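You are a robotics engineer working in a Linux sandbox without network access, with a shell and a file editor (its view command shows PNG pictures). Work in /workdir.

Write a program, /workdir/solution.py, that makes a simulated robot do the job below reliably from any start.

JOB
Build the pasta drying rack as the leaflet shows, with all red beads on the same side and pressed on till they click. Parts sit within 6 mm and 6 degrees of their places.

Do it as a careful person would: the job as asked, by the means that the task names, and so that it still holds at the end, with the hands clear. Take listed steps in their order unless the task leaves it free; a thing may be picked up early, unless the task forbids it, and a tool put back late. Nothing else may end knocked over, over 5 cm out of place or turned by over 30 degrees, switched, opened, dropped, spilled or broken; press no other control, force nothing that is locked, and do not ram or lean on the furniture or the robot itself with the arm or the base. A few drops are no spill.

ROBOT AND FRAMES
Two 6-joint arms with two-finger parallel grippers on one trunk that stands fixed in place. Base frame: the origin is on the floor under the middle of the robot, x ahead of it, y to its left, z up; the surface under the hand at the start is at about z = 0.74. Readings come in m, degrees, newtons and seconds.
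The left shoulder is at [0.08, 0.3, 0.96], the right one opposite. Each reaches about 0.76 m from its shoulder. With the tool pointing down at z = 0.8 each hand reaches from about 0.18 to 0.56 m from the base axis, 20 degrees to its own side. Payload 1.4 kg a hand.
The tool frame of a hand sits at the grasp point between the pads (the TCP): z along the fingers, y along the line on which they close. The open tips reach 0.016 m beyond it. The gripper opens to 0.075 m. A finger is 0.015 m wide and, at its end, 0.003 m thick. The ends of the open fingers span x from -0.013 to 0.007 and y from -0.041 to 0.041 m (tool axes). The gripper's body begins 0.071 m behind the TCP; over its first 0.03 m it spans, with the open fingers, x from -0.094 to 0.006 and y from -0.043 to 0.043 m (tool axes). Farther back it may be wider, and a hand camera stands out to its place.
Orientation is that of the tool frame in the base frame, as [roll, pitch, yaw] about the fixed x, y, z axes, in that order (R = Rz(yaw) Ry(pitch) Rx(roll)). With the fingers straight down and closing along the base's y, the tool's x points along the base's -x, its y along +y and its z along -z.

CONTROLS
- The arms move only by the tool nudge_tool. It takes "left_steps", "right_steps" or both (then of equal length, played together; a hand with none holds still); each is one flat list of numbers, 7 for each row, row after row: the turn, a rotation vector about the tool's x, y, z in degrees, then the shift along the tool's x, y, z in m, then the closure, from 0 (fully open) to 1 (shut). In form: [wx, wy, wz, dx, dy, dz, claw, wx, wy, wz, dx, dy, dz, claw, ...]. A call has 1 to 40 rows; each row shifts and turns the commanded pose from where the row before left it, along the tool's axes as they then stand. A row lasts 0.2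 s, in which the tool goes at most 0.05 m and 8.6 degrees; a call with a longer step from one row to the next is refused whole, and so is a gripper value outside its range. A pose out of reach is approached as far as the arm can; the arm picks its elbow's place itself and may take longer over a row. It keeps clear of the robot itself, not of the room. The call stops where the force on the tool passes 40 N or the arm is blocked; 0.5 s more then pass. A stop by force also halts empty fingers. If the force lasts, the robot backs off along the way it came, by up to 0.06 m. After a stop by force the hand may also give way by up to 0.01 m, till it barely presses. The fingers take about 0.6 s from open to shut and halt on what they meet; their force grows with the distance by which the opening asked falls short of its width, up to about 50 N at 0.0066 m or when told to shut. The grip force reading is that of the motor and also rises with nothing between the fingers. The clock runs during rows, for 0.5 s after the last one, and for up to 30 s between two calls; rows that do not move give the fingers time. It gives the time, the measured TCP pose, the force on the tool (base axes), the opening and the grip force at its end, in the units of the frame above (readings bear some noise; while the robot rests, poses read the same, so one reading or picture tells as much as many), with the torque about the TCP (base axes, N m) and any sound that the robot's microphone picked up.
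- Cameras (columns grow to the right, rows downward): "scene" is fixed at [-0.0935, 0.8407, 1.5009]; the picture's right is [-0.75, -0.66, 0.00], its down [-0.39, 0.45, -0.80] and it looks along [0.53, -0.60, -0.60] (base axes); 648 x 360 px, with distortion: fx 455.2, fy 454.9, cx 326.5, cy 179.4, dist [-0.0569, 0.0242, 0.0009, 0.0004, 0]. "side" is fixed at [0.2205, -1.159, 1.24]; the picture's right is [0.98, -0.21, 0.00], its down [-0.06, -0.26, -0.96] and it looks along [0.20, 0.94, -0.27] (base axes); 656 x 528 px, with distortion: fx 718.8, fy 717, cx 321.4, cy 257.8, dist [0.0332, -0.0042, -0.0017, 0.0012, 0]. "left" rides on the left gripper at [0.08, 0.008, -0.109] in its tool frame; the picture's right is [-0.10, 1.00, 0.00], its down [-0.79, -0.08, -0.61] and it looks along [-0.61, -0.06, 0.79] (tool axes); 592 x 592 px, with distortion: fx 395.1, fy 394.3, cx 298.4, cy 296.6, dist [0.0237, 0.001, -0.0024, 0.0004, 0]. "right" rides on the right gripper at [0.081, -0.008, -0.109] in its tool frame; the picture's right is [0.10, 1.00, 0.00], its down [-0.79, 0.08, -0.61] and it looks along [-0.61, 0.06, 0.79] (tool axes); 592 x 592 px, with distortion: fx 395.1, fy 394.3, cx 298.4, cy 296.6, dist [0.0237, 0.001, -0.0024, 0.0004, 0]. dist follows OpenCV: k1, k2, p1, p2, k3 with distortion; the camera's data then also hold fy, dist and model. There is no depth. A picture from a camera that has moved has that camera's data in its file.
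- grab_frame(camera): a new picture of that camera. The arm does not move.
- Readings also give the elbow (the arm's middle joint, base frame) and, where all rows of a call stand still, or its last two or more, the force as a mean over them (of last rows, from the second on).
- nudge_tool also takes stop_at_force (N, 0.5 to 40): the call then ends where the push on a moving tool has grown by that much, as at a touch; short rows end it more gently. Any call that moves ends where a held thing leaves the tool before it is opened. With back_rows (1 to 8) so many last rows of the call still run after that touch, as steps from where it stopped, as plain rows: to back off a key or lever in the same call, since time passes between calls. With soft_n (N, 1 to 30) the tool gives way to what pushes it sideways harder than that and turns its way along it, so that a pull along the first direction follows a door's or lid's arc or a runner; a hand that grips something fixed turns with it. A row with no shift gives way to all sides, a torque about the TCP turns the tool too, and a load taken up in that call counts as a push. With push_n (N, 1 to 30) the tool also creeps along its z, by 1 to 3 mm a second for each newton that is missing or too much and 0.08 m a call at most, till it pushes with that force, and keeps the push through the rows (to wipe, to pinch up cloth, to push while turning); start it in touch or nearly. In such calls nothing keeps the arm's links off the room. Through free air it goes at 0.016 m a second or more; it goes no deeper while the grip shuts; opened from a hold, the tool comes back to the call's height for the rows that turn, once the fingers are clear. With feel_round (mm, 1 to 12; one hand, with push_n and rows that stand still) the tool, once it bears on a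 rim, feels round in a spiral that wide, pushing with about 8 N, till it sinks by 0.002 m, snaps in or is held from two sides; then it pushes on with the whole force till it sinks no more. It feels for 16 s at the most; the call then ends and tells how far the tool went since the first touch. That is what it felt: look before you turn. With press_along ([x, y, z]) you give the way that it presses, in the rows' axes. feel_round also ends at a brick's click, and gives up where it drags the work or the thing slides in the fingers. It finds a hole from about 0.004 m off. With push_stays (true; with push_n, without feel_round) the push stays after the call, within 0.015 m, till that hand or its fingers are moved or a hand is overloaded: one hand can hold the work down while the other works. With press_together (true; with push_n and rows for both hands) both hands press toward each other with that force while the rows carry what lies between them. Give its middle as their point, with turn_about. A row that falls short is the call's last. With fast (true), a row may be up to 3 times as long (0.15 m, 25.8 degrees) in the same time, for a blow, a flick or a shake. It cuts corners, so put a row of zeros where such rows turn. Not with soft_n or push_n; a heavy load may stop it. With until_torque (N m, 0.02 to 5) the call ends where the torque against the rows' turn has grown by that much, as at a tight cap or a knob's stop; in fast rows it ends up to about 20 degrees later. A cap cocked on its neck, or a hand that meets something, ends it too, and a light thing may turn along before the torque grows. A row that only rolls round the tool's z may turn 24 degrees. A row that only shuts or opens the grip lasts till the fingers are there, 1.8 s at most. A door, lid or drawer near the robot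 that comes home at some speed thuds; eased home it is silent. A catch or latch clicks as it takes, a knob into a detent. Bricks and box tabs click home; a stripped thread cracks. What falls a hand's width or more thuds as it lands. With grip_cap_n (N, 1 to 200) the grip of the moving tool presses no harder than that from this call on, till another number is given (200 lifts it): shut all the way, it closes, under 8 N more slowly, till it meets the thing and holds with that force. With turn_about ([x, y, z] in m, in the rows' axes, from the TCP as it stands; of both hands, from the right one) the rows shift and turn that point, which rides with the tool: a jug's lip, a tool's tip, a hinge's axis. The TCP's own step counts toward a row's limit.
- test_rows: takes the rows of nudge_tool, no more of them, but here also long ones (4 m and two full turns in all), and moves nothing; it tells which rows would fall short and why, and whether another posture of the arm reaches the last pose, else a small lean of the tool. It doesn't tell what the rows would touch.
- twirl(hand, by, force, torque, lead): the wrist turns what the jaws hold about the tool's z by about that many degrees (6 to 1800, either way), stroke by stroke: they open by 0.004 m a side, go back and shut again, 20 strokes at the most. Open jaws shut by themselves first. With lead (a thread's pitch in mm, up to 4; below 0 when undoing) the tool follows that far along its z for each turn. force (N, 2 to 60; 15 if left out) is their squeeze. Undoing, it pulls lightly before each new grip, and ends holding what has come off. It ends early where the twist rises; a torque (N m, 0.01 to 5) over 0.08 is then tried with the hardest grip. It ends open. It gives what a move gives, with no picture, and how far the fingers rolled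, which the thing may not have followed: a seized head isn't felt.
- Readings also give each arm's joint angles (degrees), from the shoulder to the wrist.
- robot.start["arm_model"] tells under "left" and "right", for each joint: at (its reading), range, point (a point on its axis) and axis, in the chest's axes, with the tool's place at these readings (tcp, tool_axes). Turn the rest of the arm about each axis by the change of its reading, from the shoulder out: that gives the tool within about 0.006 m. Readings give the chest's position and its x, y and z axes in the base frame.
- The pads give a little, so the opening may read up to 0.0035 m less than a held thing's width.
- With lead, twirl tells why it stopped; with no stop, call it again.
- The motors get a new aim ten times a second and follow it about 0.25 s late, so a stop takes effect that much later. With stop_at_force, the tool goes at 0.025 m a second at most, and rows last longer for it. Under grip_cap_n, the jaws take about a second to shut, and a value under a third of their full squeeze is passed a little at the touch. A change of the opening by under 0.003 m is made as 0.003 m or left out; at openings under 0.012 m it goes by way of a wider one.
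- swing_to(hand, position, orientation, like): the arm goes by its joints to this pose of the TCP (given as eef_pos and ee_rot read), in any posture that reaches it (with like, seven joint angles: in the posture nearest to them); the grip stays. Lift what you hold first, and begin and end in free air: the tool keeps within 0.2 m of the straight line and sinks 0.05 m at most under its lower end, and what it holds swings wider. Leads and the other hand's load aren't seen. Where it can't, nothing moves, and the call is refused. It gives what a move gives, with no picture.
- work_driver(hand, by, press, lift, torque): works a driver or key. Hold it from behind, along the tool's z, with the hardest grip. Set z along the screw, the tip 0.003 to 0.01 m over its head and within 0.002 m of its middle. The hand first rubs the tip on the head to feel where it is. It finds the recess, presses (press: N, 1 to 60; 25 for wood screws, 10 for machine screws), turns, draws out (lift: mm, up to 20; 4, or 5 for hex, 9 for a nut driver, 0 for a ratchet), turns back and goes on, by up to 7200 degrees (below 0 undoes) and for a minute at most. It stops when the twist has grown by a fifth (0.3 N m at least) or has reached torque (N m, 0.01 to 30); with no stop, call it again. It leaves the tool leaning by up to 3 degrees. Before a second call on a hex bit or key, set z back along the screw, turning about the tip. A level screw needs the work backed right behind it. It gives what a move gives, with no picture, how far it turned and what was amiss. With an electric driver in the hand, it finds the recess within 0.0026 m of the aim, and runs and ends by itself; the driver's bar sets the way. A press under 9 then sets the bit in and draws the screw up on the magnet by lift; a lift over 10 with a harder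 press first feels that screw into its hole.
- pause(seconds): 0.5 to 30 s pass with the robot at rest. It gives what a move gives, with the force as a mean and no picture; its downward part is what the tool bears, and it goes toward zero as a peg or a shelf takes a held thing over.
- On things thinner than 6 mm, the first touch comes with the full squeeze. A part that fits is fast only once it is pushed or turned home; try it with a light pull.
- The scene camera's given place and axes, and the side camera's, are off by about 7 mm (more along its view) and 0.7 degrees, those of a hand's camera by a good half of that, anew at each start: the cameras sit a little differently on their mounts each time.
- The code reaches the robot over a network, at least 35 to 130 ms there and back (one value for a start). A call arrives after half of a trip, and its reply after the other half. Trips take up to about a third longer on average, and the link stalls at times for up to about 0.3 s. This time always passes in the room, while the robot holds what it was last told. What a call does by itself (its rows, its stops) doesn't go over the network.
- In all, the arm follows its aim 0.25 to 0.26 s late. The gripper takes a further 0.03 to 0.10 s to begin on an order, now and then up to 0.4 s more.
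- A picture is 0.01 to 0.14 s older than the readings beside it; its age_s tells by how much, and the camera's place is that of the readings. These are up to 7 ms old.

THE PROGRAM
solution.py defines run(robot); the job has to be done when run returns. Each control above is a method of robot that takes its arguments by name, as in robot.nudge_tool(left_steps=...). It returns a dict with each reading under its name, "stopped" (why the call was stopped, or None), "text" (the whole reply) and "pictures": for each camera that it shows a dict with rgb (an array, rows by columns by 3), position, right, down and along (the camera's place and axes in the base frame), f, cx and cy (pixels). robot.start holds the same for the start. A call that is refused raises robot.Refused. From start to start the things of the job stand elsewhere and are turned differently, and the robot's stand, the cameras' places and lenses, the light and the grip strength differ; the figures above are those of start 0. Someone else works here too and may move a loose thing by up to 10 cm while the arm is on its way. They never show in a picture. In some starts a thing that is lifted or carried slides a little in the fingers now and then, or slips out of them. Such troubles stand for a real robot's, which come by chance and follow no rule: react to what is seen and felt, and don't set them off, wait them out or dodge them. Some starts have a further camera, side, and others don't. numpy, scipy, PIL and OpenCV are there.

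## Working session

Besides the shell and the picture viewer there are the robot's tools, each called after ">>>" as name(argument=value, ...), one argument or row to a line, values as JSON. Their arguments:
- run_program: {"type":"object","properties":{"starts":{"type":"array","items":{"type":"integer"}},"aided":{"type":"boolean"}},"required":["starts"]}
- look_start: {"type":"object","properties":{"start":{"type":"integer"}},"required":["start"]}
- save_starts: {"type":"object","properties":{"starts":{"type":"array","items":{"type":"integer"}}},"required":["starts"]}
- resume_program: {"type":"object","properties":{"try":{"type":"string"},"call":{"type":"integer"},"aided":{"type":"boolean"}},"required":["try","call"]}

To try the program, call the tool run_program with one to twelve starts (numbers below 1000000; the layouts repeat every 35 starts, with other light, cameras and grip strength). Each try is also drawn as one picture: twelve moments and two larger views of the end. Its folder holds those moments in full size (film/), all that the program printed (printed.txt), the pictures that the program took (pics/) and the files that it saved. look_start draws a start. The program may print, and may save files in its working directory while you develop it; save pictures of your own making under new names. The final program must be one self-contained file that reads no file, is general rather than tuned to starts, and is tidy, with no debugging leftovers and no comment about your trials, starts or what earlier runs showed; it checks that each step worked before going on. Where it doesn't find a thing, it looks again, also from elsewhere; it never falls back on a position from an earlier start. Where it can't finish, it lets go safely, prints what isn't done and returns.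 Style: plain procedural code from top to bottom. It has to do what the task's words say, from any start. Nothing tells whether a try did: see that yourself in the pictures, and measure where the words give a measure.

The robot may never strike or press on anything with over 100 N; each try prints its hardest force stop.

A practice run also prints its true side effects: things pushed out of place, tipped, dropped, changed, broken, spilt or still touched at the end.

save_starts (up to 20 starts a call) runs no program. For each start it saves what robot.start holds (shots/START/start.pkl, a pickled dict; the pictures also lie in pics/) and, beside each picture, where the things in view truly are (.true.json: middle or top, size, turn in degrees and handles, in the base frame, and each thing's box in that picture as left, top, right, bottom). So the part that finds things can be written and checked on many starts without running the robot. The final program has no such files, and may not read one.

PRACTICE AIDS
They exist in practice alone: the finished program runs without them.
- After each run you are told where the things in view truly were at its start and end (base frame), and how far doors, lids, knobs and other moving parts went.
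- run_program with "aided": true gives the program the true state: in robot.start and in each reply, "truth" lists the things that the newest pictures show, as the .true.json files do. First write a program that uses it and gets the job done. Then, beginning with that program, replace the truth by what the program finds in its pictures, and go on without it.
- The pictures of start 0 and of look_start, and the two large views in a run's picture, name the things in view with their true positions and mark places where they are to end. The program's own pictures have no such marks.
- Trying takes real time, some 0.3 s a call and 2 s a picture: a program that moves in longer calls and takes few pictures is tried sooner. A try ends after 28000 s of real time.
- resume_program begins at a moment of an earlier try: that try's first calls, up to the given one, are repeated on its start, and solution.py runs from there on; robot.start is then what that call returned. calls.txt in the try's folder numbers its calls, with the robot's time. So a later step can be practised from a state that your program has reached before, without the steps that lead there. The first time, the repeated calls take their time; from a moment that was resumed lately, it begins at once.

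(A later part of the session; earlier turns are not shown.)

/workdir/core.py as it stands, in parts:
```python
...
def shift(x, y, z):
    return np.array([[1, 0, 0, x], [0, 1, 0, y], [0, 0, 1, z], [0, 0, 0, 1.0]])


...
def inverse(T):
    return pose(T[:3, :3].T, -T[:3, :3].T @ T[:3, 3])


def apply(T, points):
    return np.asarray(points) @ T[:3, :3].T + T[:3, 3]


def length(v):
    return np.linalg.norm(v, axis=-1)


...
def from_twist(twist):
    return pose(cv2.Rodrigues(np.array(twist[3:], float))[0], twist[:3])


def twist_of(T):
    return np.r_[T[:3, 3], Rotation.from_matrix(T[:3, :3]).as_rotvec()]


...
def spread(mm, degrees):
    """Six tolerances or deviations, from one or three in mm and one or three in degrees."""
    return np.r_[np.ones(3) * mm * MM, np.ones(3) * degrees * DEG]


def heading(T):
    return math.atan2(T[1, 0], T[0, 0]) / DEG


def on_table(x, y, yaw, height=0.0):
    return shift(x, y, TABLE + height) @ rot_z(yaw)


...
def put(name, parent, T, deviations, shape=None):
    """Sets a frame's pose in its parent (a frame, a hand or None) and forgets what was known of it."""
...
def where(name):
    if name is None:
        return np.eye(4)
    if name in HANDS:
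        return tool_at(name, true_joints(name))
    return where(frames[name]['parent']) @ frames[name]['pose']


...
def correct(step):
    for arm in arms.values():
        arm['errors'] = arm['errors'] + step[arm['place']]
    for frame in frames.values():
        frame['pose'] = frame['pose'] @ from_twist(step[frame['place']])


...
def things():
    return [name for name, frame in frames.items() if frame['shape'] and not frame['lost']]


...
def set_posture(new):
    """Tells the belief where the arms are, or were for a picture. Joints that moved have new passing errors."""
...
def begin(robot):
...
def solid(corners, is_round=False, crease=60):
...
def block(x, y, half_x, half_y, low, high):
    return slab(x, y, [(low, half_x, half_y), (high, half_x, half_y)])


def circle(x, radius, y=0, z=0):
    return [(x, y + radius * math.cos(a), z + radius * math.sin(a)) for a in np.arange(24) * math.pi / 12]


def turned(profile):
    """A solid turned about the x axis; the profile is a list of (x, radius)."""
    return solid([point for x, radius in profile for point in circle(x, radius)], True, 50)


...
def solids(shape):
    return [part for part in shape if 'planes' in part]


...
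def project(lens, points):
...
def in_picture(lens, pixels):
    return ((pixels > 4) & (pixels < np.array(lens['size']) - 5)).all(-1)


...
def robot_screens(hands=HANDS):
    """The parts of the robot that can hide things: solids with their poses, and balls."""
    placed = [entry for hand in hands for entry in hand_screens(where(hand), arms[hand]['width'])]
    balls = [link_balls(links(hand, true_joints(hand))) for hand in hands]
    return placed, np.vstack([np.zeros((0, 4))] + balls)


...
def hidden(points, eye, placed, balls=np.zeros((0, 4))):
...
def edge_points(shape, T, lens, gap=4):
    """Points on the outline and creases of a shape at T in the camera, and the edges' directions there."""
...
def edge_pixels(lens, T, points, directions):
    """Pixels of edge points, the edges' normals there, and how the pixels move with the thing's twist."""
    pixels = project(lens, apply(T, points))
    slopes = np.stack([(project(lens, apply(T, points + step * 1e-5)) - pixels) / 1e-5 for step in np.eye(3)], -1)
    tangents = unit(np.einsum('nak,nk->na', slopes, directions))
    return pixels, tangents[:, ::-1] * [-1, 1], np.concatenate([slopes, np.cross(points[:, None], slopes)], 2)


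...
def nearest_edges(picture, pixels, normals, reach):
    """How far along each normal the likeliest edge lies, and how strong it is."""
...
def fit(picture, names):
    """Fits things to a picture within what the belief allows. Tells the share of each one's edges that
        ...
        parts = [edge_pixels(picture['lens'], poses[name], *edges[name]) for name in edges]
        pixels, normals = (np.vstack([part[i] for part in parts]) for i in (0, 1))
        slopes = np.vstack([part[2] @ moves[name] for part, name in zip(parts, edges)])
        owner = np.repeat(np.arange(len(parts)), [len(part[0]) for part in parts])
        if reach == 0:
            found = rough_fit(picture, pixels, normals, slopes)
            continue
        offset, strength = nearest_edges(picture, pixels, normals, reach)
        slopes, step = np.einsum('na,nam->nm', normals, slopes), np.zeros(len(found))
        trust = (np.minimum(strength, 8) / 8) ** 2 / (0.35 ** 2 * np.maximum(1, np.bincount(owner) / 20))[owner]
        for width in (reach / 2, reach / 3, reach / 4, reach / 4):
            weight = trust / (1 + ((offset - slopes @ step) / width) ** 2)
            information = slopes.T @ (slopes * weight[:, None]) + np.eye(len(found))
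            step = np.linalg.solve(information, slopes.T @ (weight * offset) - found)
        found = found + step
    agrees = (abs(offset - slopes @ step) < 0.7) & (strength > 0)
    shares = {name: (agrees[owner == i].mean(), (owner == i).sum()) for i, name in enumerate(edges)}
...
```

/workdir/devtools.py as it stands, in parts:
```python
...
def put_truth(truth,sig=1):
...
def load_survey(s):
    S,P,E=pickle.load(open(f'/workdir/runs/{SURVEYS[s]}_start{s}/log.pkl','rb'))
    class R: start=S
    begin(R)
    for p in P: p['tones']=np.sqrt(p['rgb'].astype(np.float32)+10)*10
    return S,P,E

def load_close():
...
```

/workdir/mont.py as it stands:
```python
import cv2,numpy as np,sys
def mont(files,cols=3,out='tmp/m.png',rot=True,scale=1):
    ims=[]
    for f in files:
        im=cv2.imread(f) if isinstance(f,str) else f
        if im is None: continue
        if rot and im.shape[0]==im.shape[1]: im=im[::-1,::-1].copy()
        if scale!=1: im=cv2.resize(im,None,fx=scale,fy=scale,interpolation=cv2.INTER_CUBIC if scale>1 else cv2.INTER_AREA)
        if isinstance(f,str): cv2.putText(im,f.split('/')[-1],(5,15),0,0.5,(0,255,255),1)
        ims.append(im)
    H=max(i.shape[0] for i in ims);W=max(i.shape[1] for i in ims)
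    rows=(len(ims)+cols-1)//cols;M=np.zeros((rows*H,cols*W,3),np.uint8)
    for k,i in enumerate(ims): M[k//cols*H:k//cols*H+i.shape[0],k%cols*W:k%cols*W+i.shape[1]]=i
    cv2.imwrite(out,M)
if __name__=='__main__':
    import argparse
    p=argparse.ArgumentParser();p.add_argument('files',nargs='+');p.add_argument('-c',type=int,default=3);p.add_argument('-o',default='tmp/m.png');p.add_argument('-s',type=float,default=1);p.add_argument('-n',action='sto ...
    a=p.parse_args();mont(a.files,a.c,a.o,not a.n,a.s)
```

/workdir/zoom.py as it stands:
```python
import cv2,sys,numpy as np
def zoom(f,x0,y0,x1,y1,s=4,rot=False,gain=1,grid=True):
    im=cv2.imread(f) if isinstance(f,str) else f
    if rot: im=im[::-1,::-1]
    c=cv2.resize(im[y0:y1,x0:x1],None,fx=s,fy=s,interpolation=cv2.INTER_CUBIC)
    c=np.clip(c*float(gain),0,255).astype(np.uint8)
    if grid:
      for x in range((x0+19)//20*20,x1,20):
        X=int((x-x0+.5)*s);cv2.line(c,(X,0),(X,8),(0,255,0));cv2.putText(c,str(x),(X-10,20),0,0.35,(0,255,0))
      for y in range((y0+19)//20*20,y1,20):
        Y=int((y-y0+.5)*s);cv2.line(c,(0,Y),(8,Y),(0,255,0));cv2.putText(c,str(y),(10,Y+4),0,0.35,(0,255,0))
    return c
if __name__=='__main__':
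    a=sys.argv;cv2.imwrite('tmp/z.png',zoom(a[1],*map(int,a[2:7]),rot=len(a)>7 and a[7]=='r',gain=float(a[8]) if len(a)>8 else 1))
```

View /workdir/tmp/m.png

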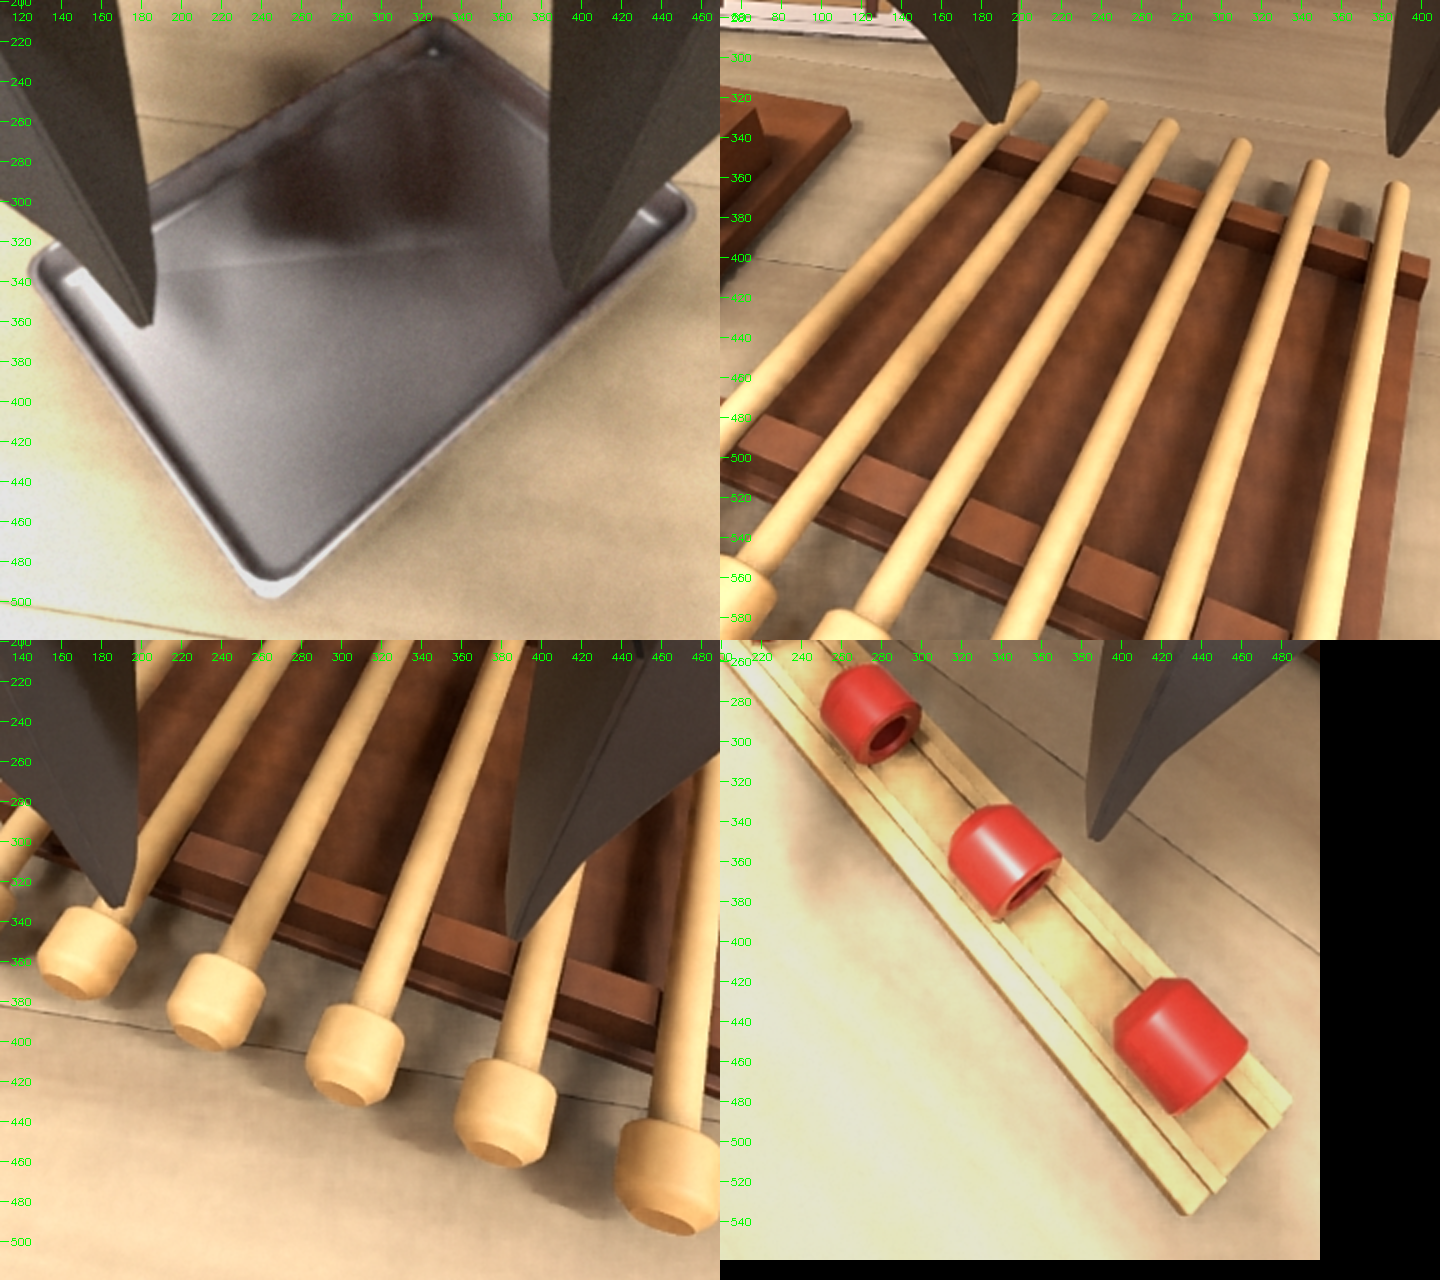

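```bash
cd /workdir && cat > bundle.py <<'EOF'
from devtools import *
def nearest_on(E,X):
    a=E[:,:3];d=E[:,3:6]-a;t=(np.einsum('nek,ek->ne',X[:,None]-a,d)/(d*d).sum(1)).clip(0,1)
    Q=a+t[...,None]*d;i=length(Q-X[:,None]).argmin(1);return Q[np.arange(len(X)),i]
def bundle(build,a,free,views,Rs=(4,3,2,2,1.5,1.5),prior=spread(2,1)):
    """views: [picture, T in camera, screens in camera]"""
    a=np.array(a,float)
    for v in views: v.append(v[1].copy()) if len(v)==3 else None
    for R in Rs:
        m=build(a);Es=[]
        for k in free:
            b=a.copy();b[k]+=.02;Es.append(np.vstack([p['edges'] for p in build(b)]))
        for it in range(2):
            H=np.eye(len(free))*.05;g0=np.zeros(len(free));st=[];qs=[]
            for p,T,scr,T0 in views:
                X,D=edge_points(m,T,p['lens'],3);ok=in_picture(p['lens'],project(p['lens'],apply(T,X)))
                ok[ok]=~hidden(apply(T,X[ok]),np.zeros(3),scr+[(T,s) for s in solids(m)]);X,D=X[ok],D[ok]
                if len(X)<15: st.append(None);continue
                uv,nr,S=edge_pixels(p['lens'],T,X,D);J=np.einsum('na,nam->nm',nr,S)
                d,g=nearest_edges(p,uv,nr,R);w=(np.minimum(g,8)/8)**2/(1+(d/(R/4))**2)/.4**2/4
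                qs.append(np.mean((abs(d)<.5)&(g>0)))
                Ja=np.stack([((nearest_on(E,X)-X)*J[:,:3]).sum(1)/.02 for E in Es],1) if it else np.zeros((len(X),len(free)))
                A=np.linalg.inv(J.T@(J*w[:,None])+np.diag(prior**-2));B=J.T@(Ja*w[:,None]);b=J.T@(w*d)-twist_of(inverse(T0)@T)*prior**-2
                H+=Ja.T@(Ja*w[:,None])-B.T@A@B;g0+=Ja.T@(w*d)-B.T@A@b;st.append((A,B,b))
            da=np.linalg.solve(H,g0)*(it==1)
            for v,s in zip(views,st):
                if s: v[1]=v[1]@from_twist(s[0]@(s[2]-s[1]@da))
            a[free]+=da
    print('dims',a.round(2),'share',np.mean(qs).round(3),len(qs),'sd',np.sqrt(np.diag(np.linalg.inv(H))))
    return a
def show(build,a,v,s=3,pad=10):
    p,T,scr=v[:3];m=build(a);X,D=edge_points(m,T,p['lens'],3);ok=in_picture(p['lens'],project(p['lens'],apply(T,X)))
    ok[ok]=~hidden(apply(T,X[ok]),np.zeros(3),scr+[(T,q) for q in solids(m)]);uv=project(p['lens'],apply(T,X[ok]))
    im=cv2.resize(p['rgb'][:,:,::-1],None,fx=s,fy=s,interpolation=cv2.INTER_CUBIC)
    for u in uv: cv2.circle(im,(int((u[0]+.5)*s*16-8),int((u[1]+.5)*s*16-8)),12,(0,255,0),-1,cv2.LINE_AA,4)
    lo=np.maximum(uv.min(0)-pad,0).astype(int);hi=(uv.max(0)+pad).astype(int)
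    return im[lo[1]*s:hi[1]*s,lo[0]*s:hi[0]*s][::-1,::-1].copy()
EOF
cat > t.py <<'EOF'
# per-picture camera poses from truth-held things
from bundle import *
import copy
OUT=[]
def one(p,truth,tag,reinit):
    reinit();put_truth(truth,.3)
    us=[where(n) for n in frames if 'upright' in n]
    put('holder',None,on_table(*((us[0][:2,3]+us[1][:2,3])/2),heading(us[0])),spread([2,2,.3],[.1,.1,1]),[block(0,0,60,60,0,12)]+[block(x,0,16,23,12,36) for x in(-32,32)])
    rs=[where(n)@shift(.1195,0,0) for n in frames if 'rod' in n]
    put('cradle',None,on_table(*np.mean([r[:2,3] for r in rs],0),heading(rs[0])),spread([2,2,.3],[.1,.1,1]),[block(10,0,90,120,0,8)])
    set_posture(p['posture']);names=[n for n in things() if n not in('cradle','tray')]
    sh,step,_=fit(p,names)
    if not sh: return
    q=sum(a*b for a,b in sh.values())/sum(b for a,b in sh.values());correct(step)
    C=inverse(where(p['camera']))
    OUT.append({'tag':tag,'q':q,'n':sum(b for a,b in sh.values()),'sh':sh,'poses':{n:C@where(n) for n in things()},'robot':[(C@T,s) for T,s in robot_screens()[0]],'p':{k:p[k] for k in('camera','lens','rgb')}})
    print(tag,round(q,2),end='; ')
truth,P=load_close()
for k,p in enumerate(P[:25]): one(p,truth,('c',k),load_close)
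for s in (0,1,4,13,15,19,7,10):
    S,P,E=load_survey(s)
    class R: start=S
    for k,p in enumerate(P):
        if p['camera'][0] in 'lr' and k>2: one(p,E if len(E)>=16 else S['truth'],(s,k),lambda:begin(R))
pickle.dump(OUT,open('tmp/views.pkl','wb'))
EOF
time python t.py
```

```text
('c', 0) 0.83; ('c', 2) 0.93; ('c', 3) 0.88; ('c', 4) 0.63; ('c', 5) 0.7; ('c', 6) 0.69; ('c', 7) 0.74; ('c', 8) 0.67; ('c', 9) 0.68; ('c', 10) 0.65; ('c', 11) 0.61; ('c', 12) 0.56; ('c', 13) 0.61; ('c', 14) 0.61; ('c', 15) 0.72; ('c', 16) 0.63; ('c', 18) 0.61; ('c', 19) 0.45; ('c', 20) 0.61; ('c', 21) 0.51; ('c', 22) 0.51; ('c', 23) 0.61; ('c', 24) 0.6; (0, 3) 0.7; (0, 4) 0.87; (0, 5) 0.73; (0, 6) 0.78; (0, 7) 0.76; (0, 8) 0.74; (0, 9) 0.78; (0, 10) 0.78; (0, 11) 0.8; (0, 13) 0.79; (0, 14) 0.89; (0, 15) 0.78; (1, 3) 0.77; (1, 4) 0.72; (1, 5) 0.76; (1, 6) 0.8; (1, 7) 0.75; (1, 8) 0.79; (1, 9) 0.8; (1, 10) 0.73; (1, 11) 0.66; (1, 13) 0.76; (1, 14) 0.73; (1, 15) 0.65; (4, 3) 0.76; (4, 4) 0.87; (4, 5) 0.79; (4, 6) 0.85; (4, 7) 0.74; (4, 8) 0.79; (4, 9) 0.74; (4, 10) 0.77; (4, 11) 0.71; (4, 12) 0.55; (4, 13) 0.7; (4, 14) 0.77; (4, 15) 0.85; (13, 3) 0.72; (13, 4) 0.71; (13, 5) 0.75; (13, 6) 0.83; (13, 7) 0.78; (13, 8) 0.81; (13, 9) 0.8; (13, 10) 0.79; (13, 11) 0.73; (13, 13) 0.86; (13, 14) 0.78; (13, 15) 0.86; (15, 3) 0.78; (15, 4) 0.74; (15, 5) 0.68; (15, 6) 0.85; (15, 7) 0.56; (15, 8) 0.58; (15, 9) 0.5; (15, 10) 0.72; (15, 11) 0.63; (15, 13) 0.78; (15, 14) 0.75; (15, 15) 0.78; (19, 3) 0.61; (19, 4) 0.86; (19, 5) 0.71; (19, 6) 0.71; (19, 7) 0.58; (19, 8) 0.58; (19, 9) 0.65; (19, 10) 0.82; (19, 11) 0.74; (19, 13) 0.89; (19, 14) 0.83; (19, 15) 0.87; (7, 3) 0.57; (7, 4) 0.81; (7, 5) 0.72; (7, 6) 0.85; (7, 7) 0.82; (7, 8) 0.73; (7, 9) 0.77; (7, 10) 0.8; (7, 11) 0.71; (7, 13) 0.77; (7, 14) 0.78;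 (7, 15) 0.84; (10, 3) 0.79; (10, 4) 0.78; (10, 5) 0.79; (10, 6) 0.92; (10, 7) 0.79; (10, 8) 0.76; (10, 9) 0.82; (10, 10) 0.81; (10, 11) 0.79; (10, 12) 0.96; (10, 13) 0.87; (10, 14) 0.85; (10, 15) 0.85; 
real	0m29.371s
user	0m54.743s
sys	0m1.560s
```

```bash
cd /workdir && cat > t2.py <<'EOF'
from bundle import *
from mont import mont
V=pickle.load(open('tmp/views.pkl','rb'))
for v in V: v['p']['tones']=np.sqrt(v['p']['rgb'].astype(np.float32)+10)*10
SH={'foot':FOOT,'upri':UPRIGHT,'rod ':ROD,'bead':BEAD,'tray':TRAY,'hold':[block(0,0,60,60,0,12)]+[block(x,0,16,23,12,36) for x in(-32,32)],'crad':[block(10,0,90,120,0,8)]}
def views(kind,maxd=.45,q=.55,n=60):
    out=[]
    for v in V:
        if v['q']<q: continue
        for name,T in v['poses'].items():
            if name.startswith(kind) and T[2,3]>.03 and length(T[:3,3])<maxd and (name not in v['sh'] and kind in('crad','tray') or name in v['sh'] and v['sh'][name][0]>.35 and v['sh'][name][1]>25):
                if kind in ('crad','tray') and not in_picture(v['p']['lens'],project(v['p']['lens'],T[:3,3])): continue
                out.append([v['p'],T.copy(),v['robot']+[(U,s) for m,U in v['poses'].items() if m!=name for s in solids(SH[m[:4]])]])
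    out.sort(key=lambda v:length(v[1][:3,3]));return out[:n]
def upright(a): return [block(0,0,a[0],a[1],0,a[2]),block(0,0,a[3],118,a[2],a[4])]+[rim(circle(s*a[3],a[5],y*a[7]/100,a[6]),[s,0,0]) for y in HOLES for s in(-1,1)]
def holder(a): return [block(0,0,a[0],a[1],0,a[2])]+[block(x,0,a[3],a[4],a[2],a[5]) for x in(-32,32)]
def rod(a): return [turned([(a[0],a[1]),(a[2],a[3]),(a[4]-a[8],a[3]),(a[4],a[3]-a[8])]),turned([(a[4],a[5]),(a[6]-a[7],a[5]),(a[6],a[5]-a[7])])]
def bead(a): return [turned([(a[0],a[1]),(a[2],a[3]),(10.5-a[5],a[3]),(10.5,a[3]-a[5])]),rim(circle(10.5,a[4]),[1,0,0])]
def cradle(a): return [block((a[0]+a[1])/2,0,(a[1]-a[0])/2,a[2],0,a[3])]+[block(x,0,a[6],a[7],a[3],a[8]) for x in(a[4],a[5])]
def rounded(hx,hy,r,z): return [(i*(hx-r)+r*math.cos(t),j*(hy-r)+r*math.sin(t),z) for k,(i,j) in enumerate(((1,1),(-1,1),(-1,-1),(1,-1))) for t in np.linspace(k,k+1,4)*math.pi/2]
def tray(a): return [solid(rounded(a[0],a[1],a[2],a[3])+rounded(a[4],a[5],a[2],0))]
if __name__=='__main__':
  import sys
  ims=[]
  for w in sys.argv[1:]:
    if w=='upright': vs=views('upri',.6);b=upright;a=bundle(b,[7.7,14.7,202,8,230,6.5,216,100],[0,1,2,3,5,6,7],vs)
    if w=='holder': vs=views('hold',.5);b=holder;a=bundle(b,[60,60,12,16,23,36],[0,1,2,3,4,5],vs,(6,5,4,3,2,2,1.5))
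    if w=='rod': vs=views('rod',.35,n=90);b=rod;a=bundle(b,[-10.5,7,-6.5,11.5,10.5,5.5,249.5,1,1],[1,2,3,4,5,6,7,8],vs,prior=spread([1,.5,.5],.3))
    if w=='bead': vs=views('bead',.3);b=bead;a=bundle(b,[-10.5,7,-6.5,11.5,6.5,1],[0,1,2,3,4,5],vs,prior=spread(.7,2))
    if w=='cradle': vs=views('crad',.6);b=cradle;a=bundle(b,[-90,100,120,8,-80,90,5,120,20],list(range(9)),vs,(12,10,8,6,5,4,3,2,2,1.5),spread(1,.3))
    if w=='tray': vs=views('tray',.6,0);b=tray;a=bundle(b,[78,55,8,18,74,51],list(range(6)),vs,(12,8,6,4,3,2,2,1.5),spread(4,1))
    for v in vs[:12:4]:
        im=show(b,a,v);f=min(1,560/max(im.shape));ims.append(cv2.resize(im,None,fx=f,fy=f,interpolation=cv2.INTER_AREA))
  mont(ims,3,'tmp/m.png',False)
EOF
time python t2.py upright holder cradle
```

```text
dims [  7.79  14.77 200.42   8.01 230.     6.48 215.25 100.  ] share 0.782 60 sd [0.03 0.03 0.05 0.01 0.04 0.06 0.09]
dims [61.91 59.98 10.13 16.79 23.81 34.86] share 0.647 7 sd [0.11 0.17 0.09 0.08 0.11 0.14]
dims [-83.75 105.52 119.14   0.06 -77.48  99.05   6.31 119.     0.19] share 0.783 43 sd [0.16 0.2  0.08 0.08 0.16 0.2  0.03 0.1  0.1 ]
real	0m26.356s
user	0m24.550s
sys	0m1.637s
```

View /workdir/tmp/m.png

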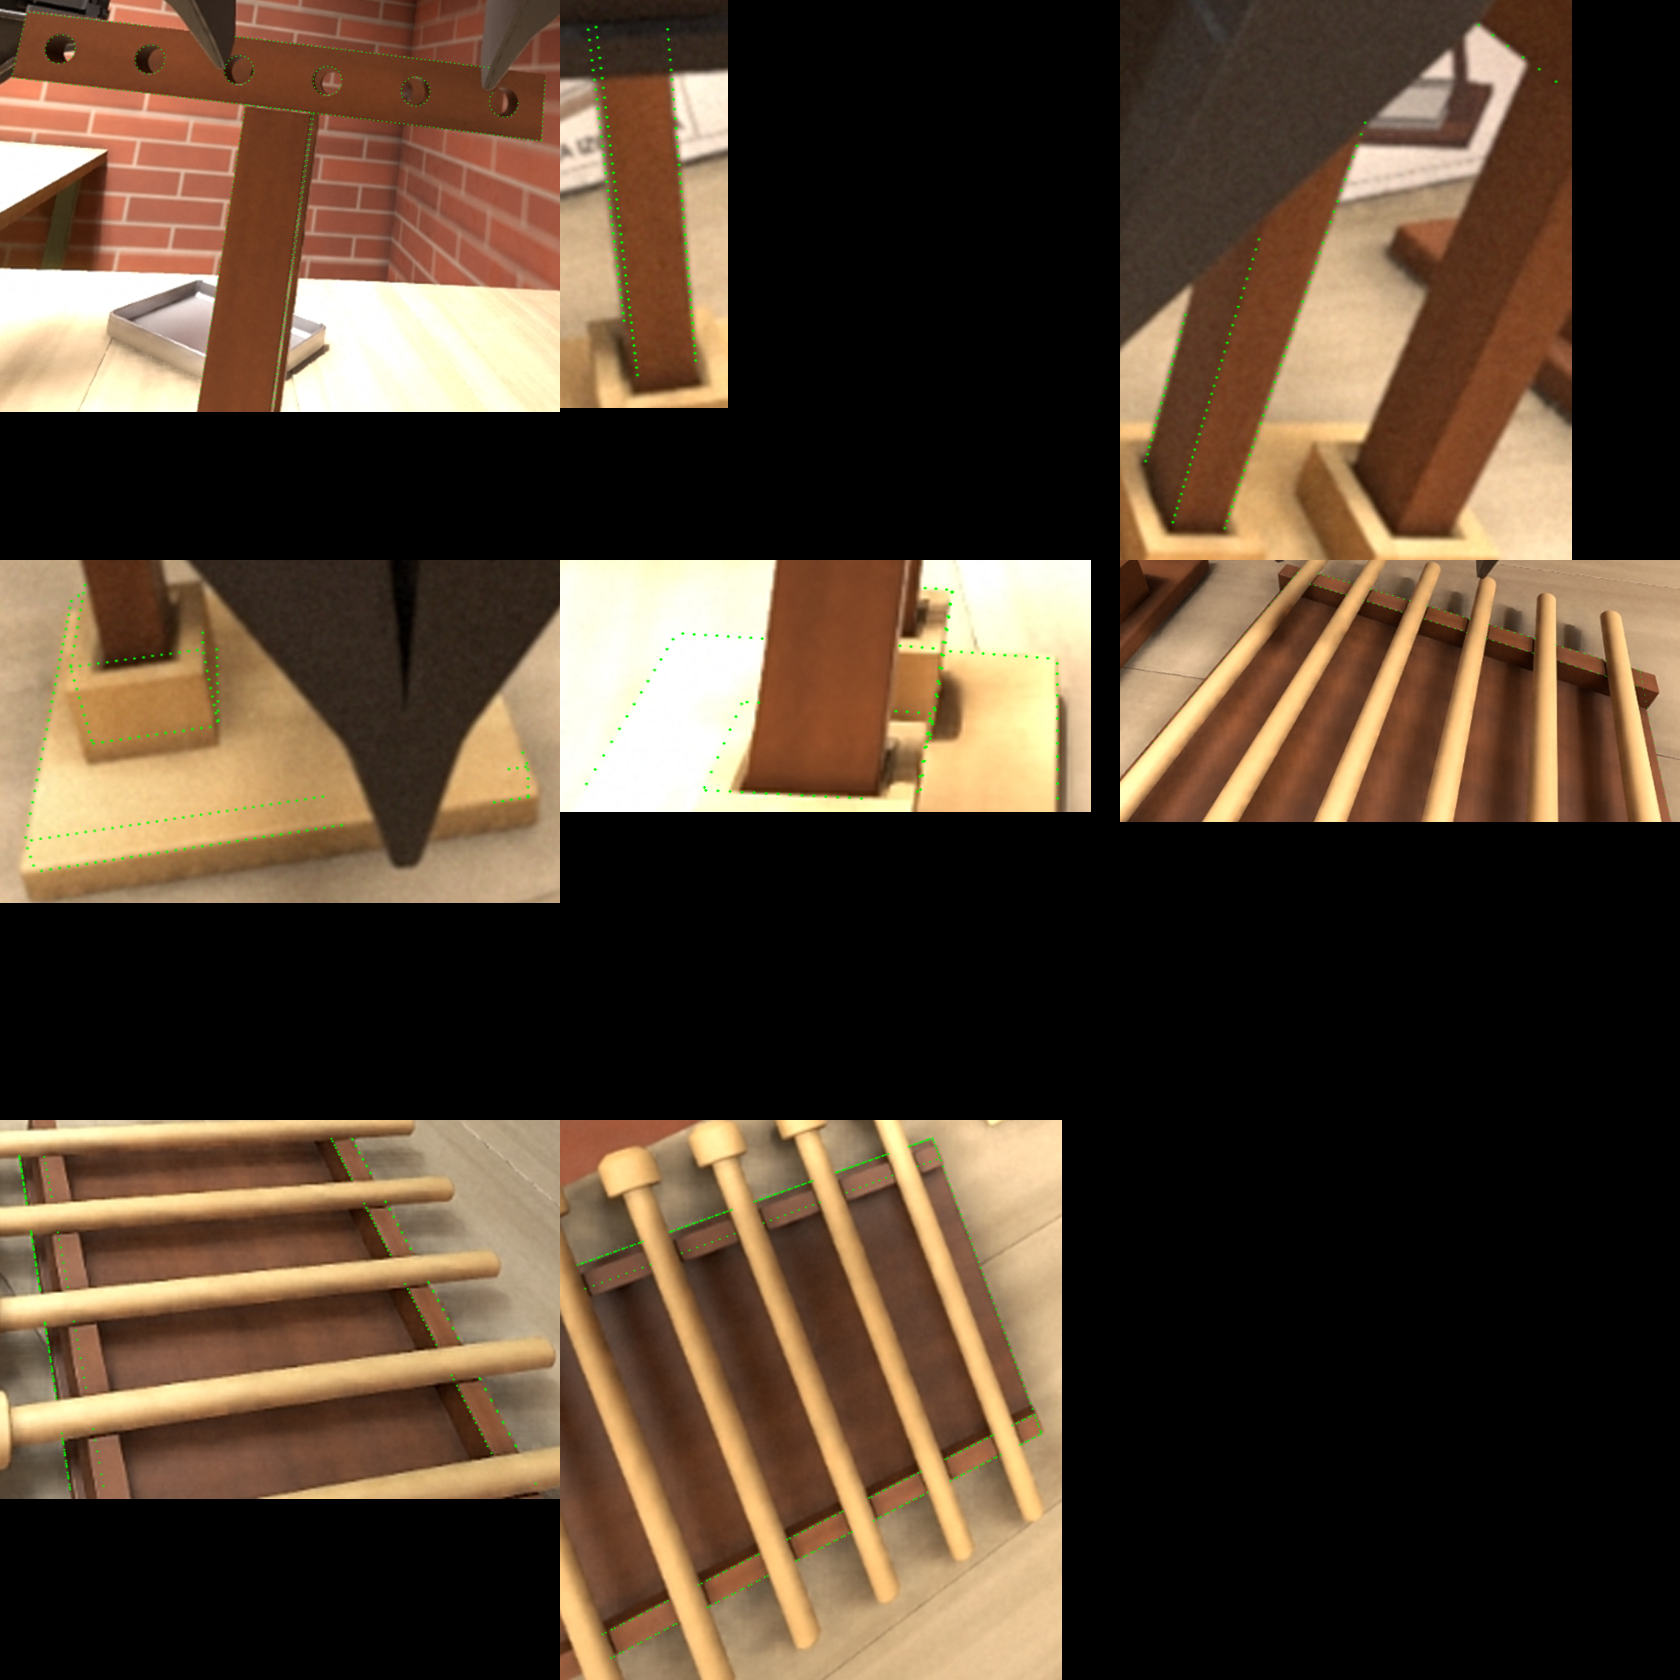

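```bash
cd /workdir && python - <<'EOF'
import re
s=open('t2.py').read()
s=s.replace("[-90,100,120,8,-80,90,5,120,20],list(range(9)),vs,(12,10,8,6,5,4,3,2,2,1.5),spread(1,.3))","[-86,106,119,6,-75,95,5,119,24],list(range(9)),vs,(3,3,2,2,1.5),spread(1,.3))").replace("views('crad',.6)","views('crad',.6,.7)")
s=s.replace("vs=views('hold',.5);b=holder;a=bundle(b,[60,60,12,16,23,36],[0,1,2,3,4,5],vs,(6,5,4,3,2,2,1.5))","vs=views('hold',.7,.66);b=holder;a=bundle(b,[62,60,12,17,24,36],[0,1,2,3,4,5],vs,(4,3,2,2,1.5))")
s=s.replace("[78,55,8,18,74,51]","[78,55,6,18,78,55]")
open('t2.py','w').write(s)
EOF
time python t2.py holder cradle tray; cp tmp/m.png tmp/z.png; python t2.py rod bead
```

```text
dims [61.86 59.66 10.26 16.79 23.5  34.74] share 0.8 35 sd [0.06 0.08 0.08 0.05 0.07 0.12]
dims [-84.07 102.19 120.66   0.28 -73.4   98.25   5.93 120.45  19.38] share 0.695 37 sd [0.17 4.47 0.07 0.11 0.18 0.21 0.02 0.09 0.13]
dims [73.45 51.16  6.01 24.19 64.32 42.82] share 0.626 23 sd [0.19 0.13 0.46 0.43 0.36 0.38]
dims [-10.5    6.8   -5.99  11.49   9.05   5.91 247.69   1.98   0.79] share 0.868 25 sd [0.22 0.16 0.03 0.2  0.01 2.85 2.85 0.23]
dims [-9.58  7.09 -5.58 11.19  6.16 -0.32] share 0.801 13 sd [0.17 0.24 0.14 0.06 0.06 0.09]
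real	0m7.815s
user	0m7.180s
sys	0m0.775s
```

View /workdir/tmp/z.png

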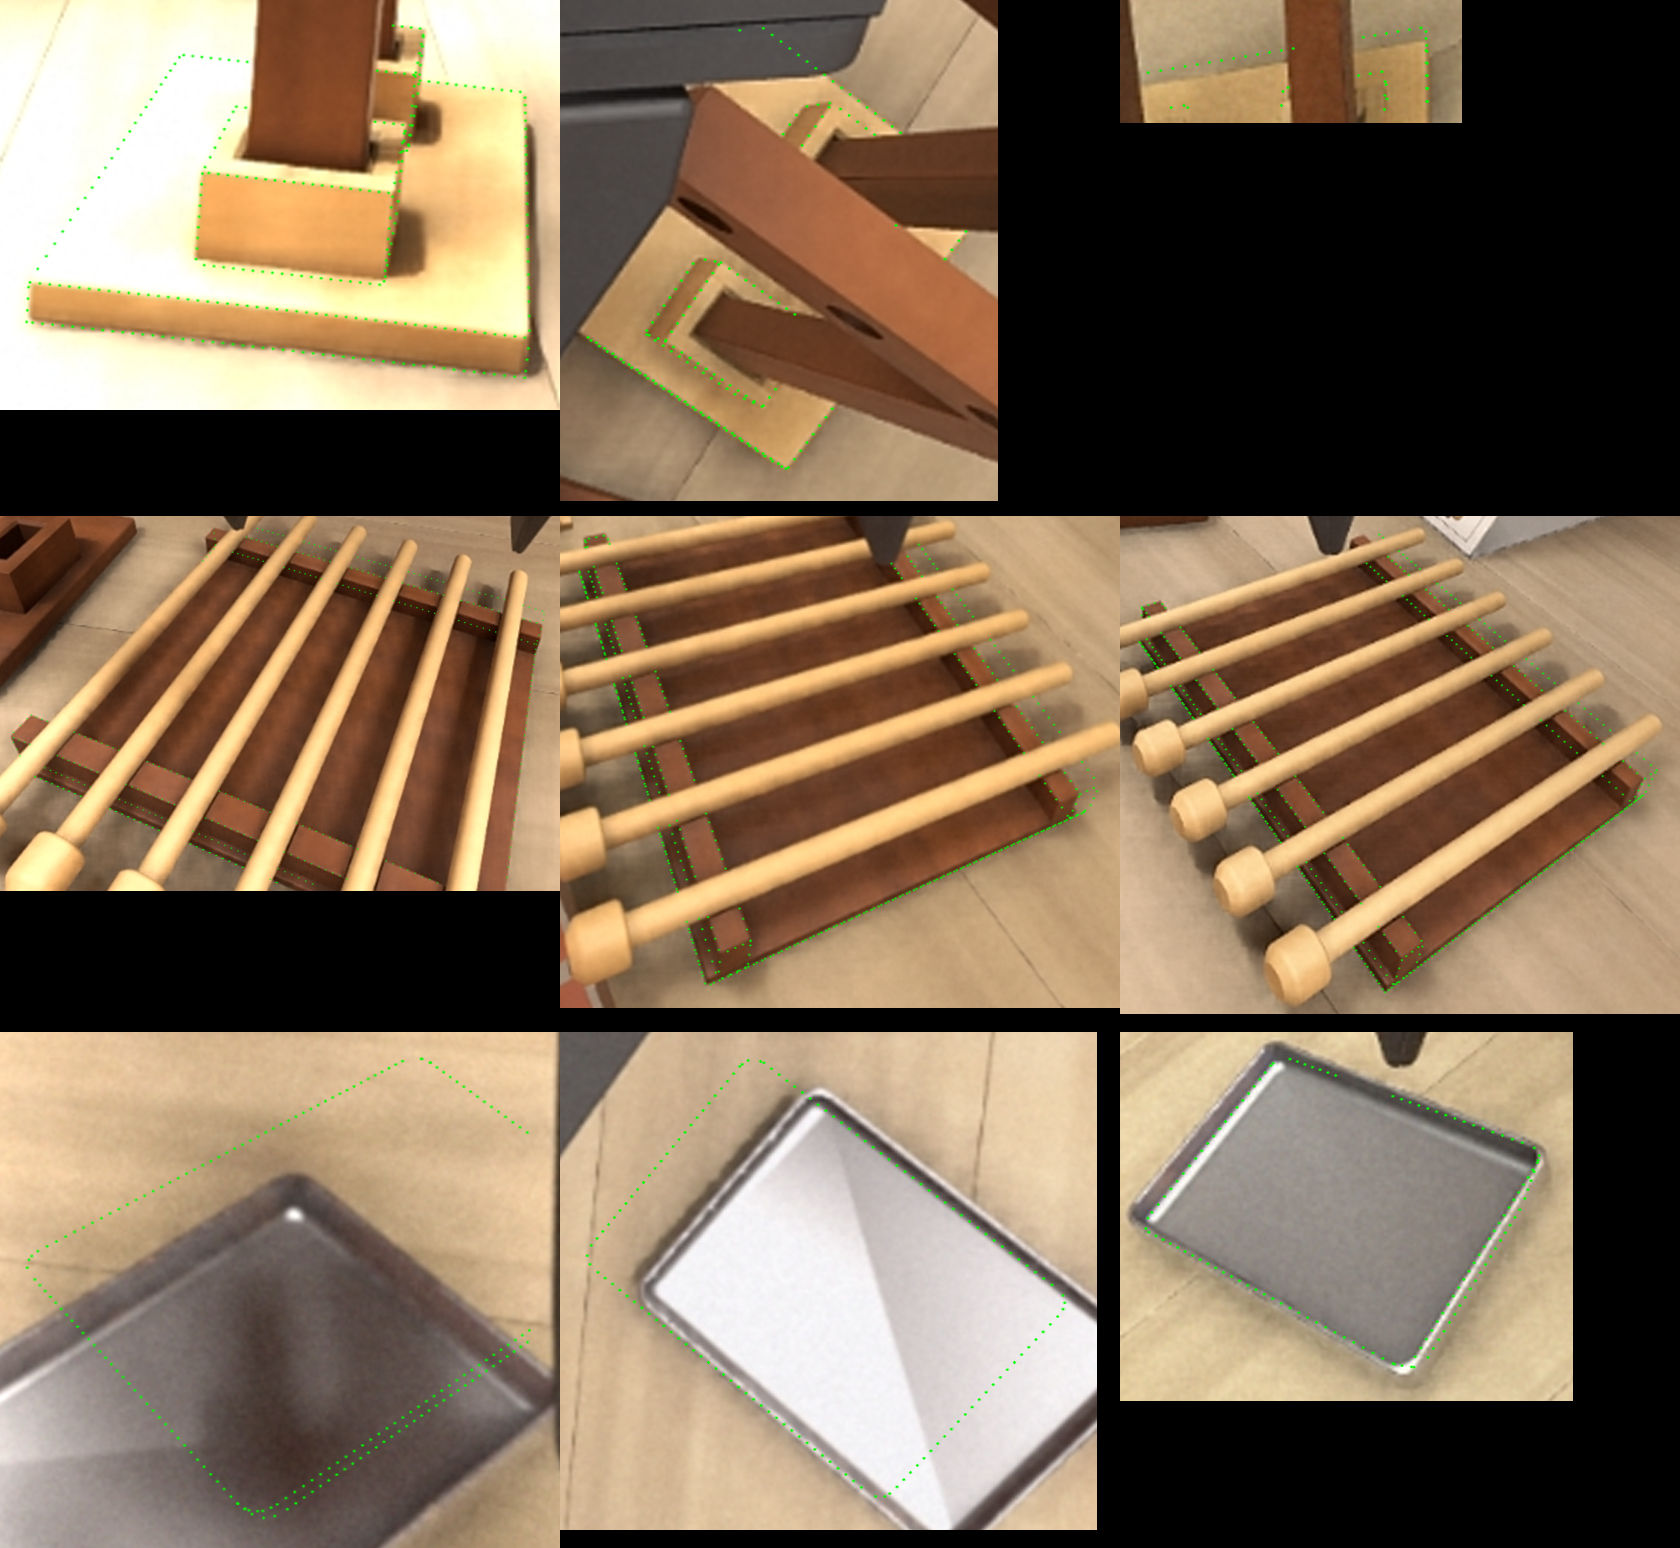

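View /workdir/tmp/m.png

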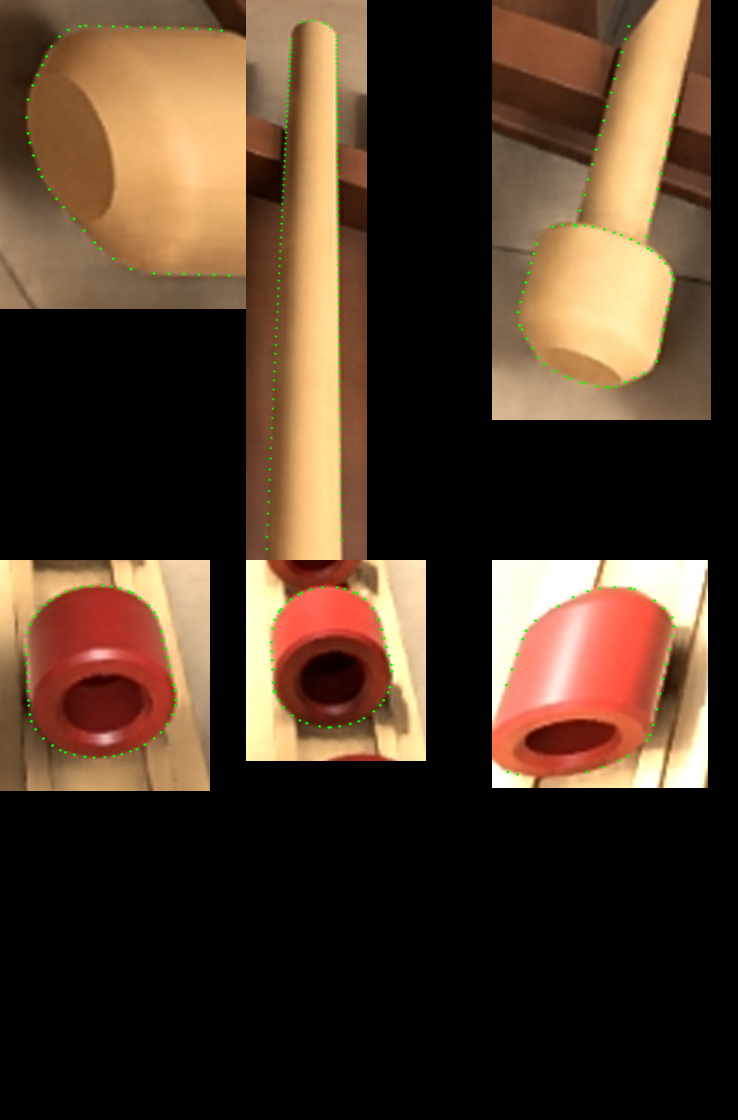

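```bash
cd /workdir && python - <<'EOF'
s=open('t2.py').read()
s=s.replace("[-86,106,119,6,-75,95,5,119,24]","[-84,97,120,4,-73.4,86.6,6,120,21]")
s=s.replace("[-10.5,7,-6.5,11.5,10.5,5.5,249.5,1,1],[1,2,3,4,5,6,7,8]","[-10.5,7,-6.5,11.5,9.5,6,249.5,1,1],[1,2,3,4,5,6,8]").replace("views('rod',.35,n=90)","views('rod',.5,.65,n=120)")
s=s.replace("[-10.5,7,-6.5,11.5,6.5,1],[0,1,2,3,4,5]","[-10.5,7,-6.5,11.5,6.3,.6],[0,1,2,4]").replace("views('bead',.3)","views('bead',.4)")
open('t2.py','w').write(s)
EOF
python t2.py rod bead; python t2.py cradle; python -c "
from zoom import zoom;from mont import mont
import cv2
d='runs/005_start1/v%02d.png'
mont([cv2.resize(cv2.imread('tmp/m.png'),None,fx=.7,fy=.7),cv2.hconcat([zoom(d%14,x,y,x+48,y+48,8,True,1,False) for x,y in ((335,322),(392,340),(475,366))])],1,'tmp/m.png',False)"
```

```text
dims [-10.5    3.94  -5.87  11.29   9.67   5.83 248.68   1.     0.59] share 0.795 120 sd [0.26 0.12 0.03 0.1  0.01 0.19 0.18]
dims [-10.06   6.97  -5.41  11.5    6.16   0.6 ] share 0.757 22 sd [0.16 0.23 0.11 0.06]
dims [-84.24  96.94 120.6    1.02 -72.83  88.1    6.04 120.63  16.74] share 0.837 37 sd [0.17 0.74 0.04 0.12 0.17 0.2  0.02 0.07 0.13]
```

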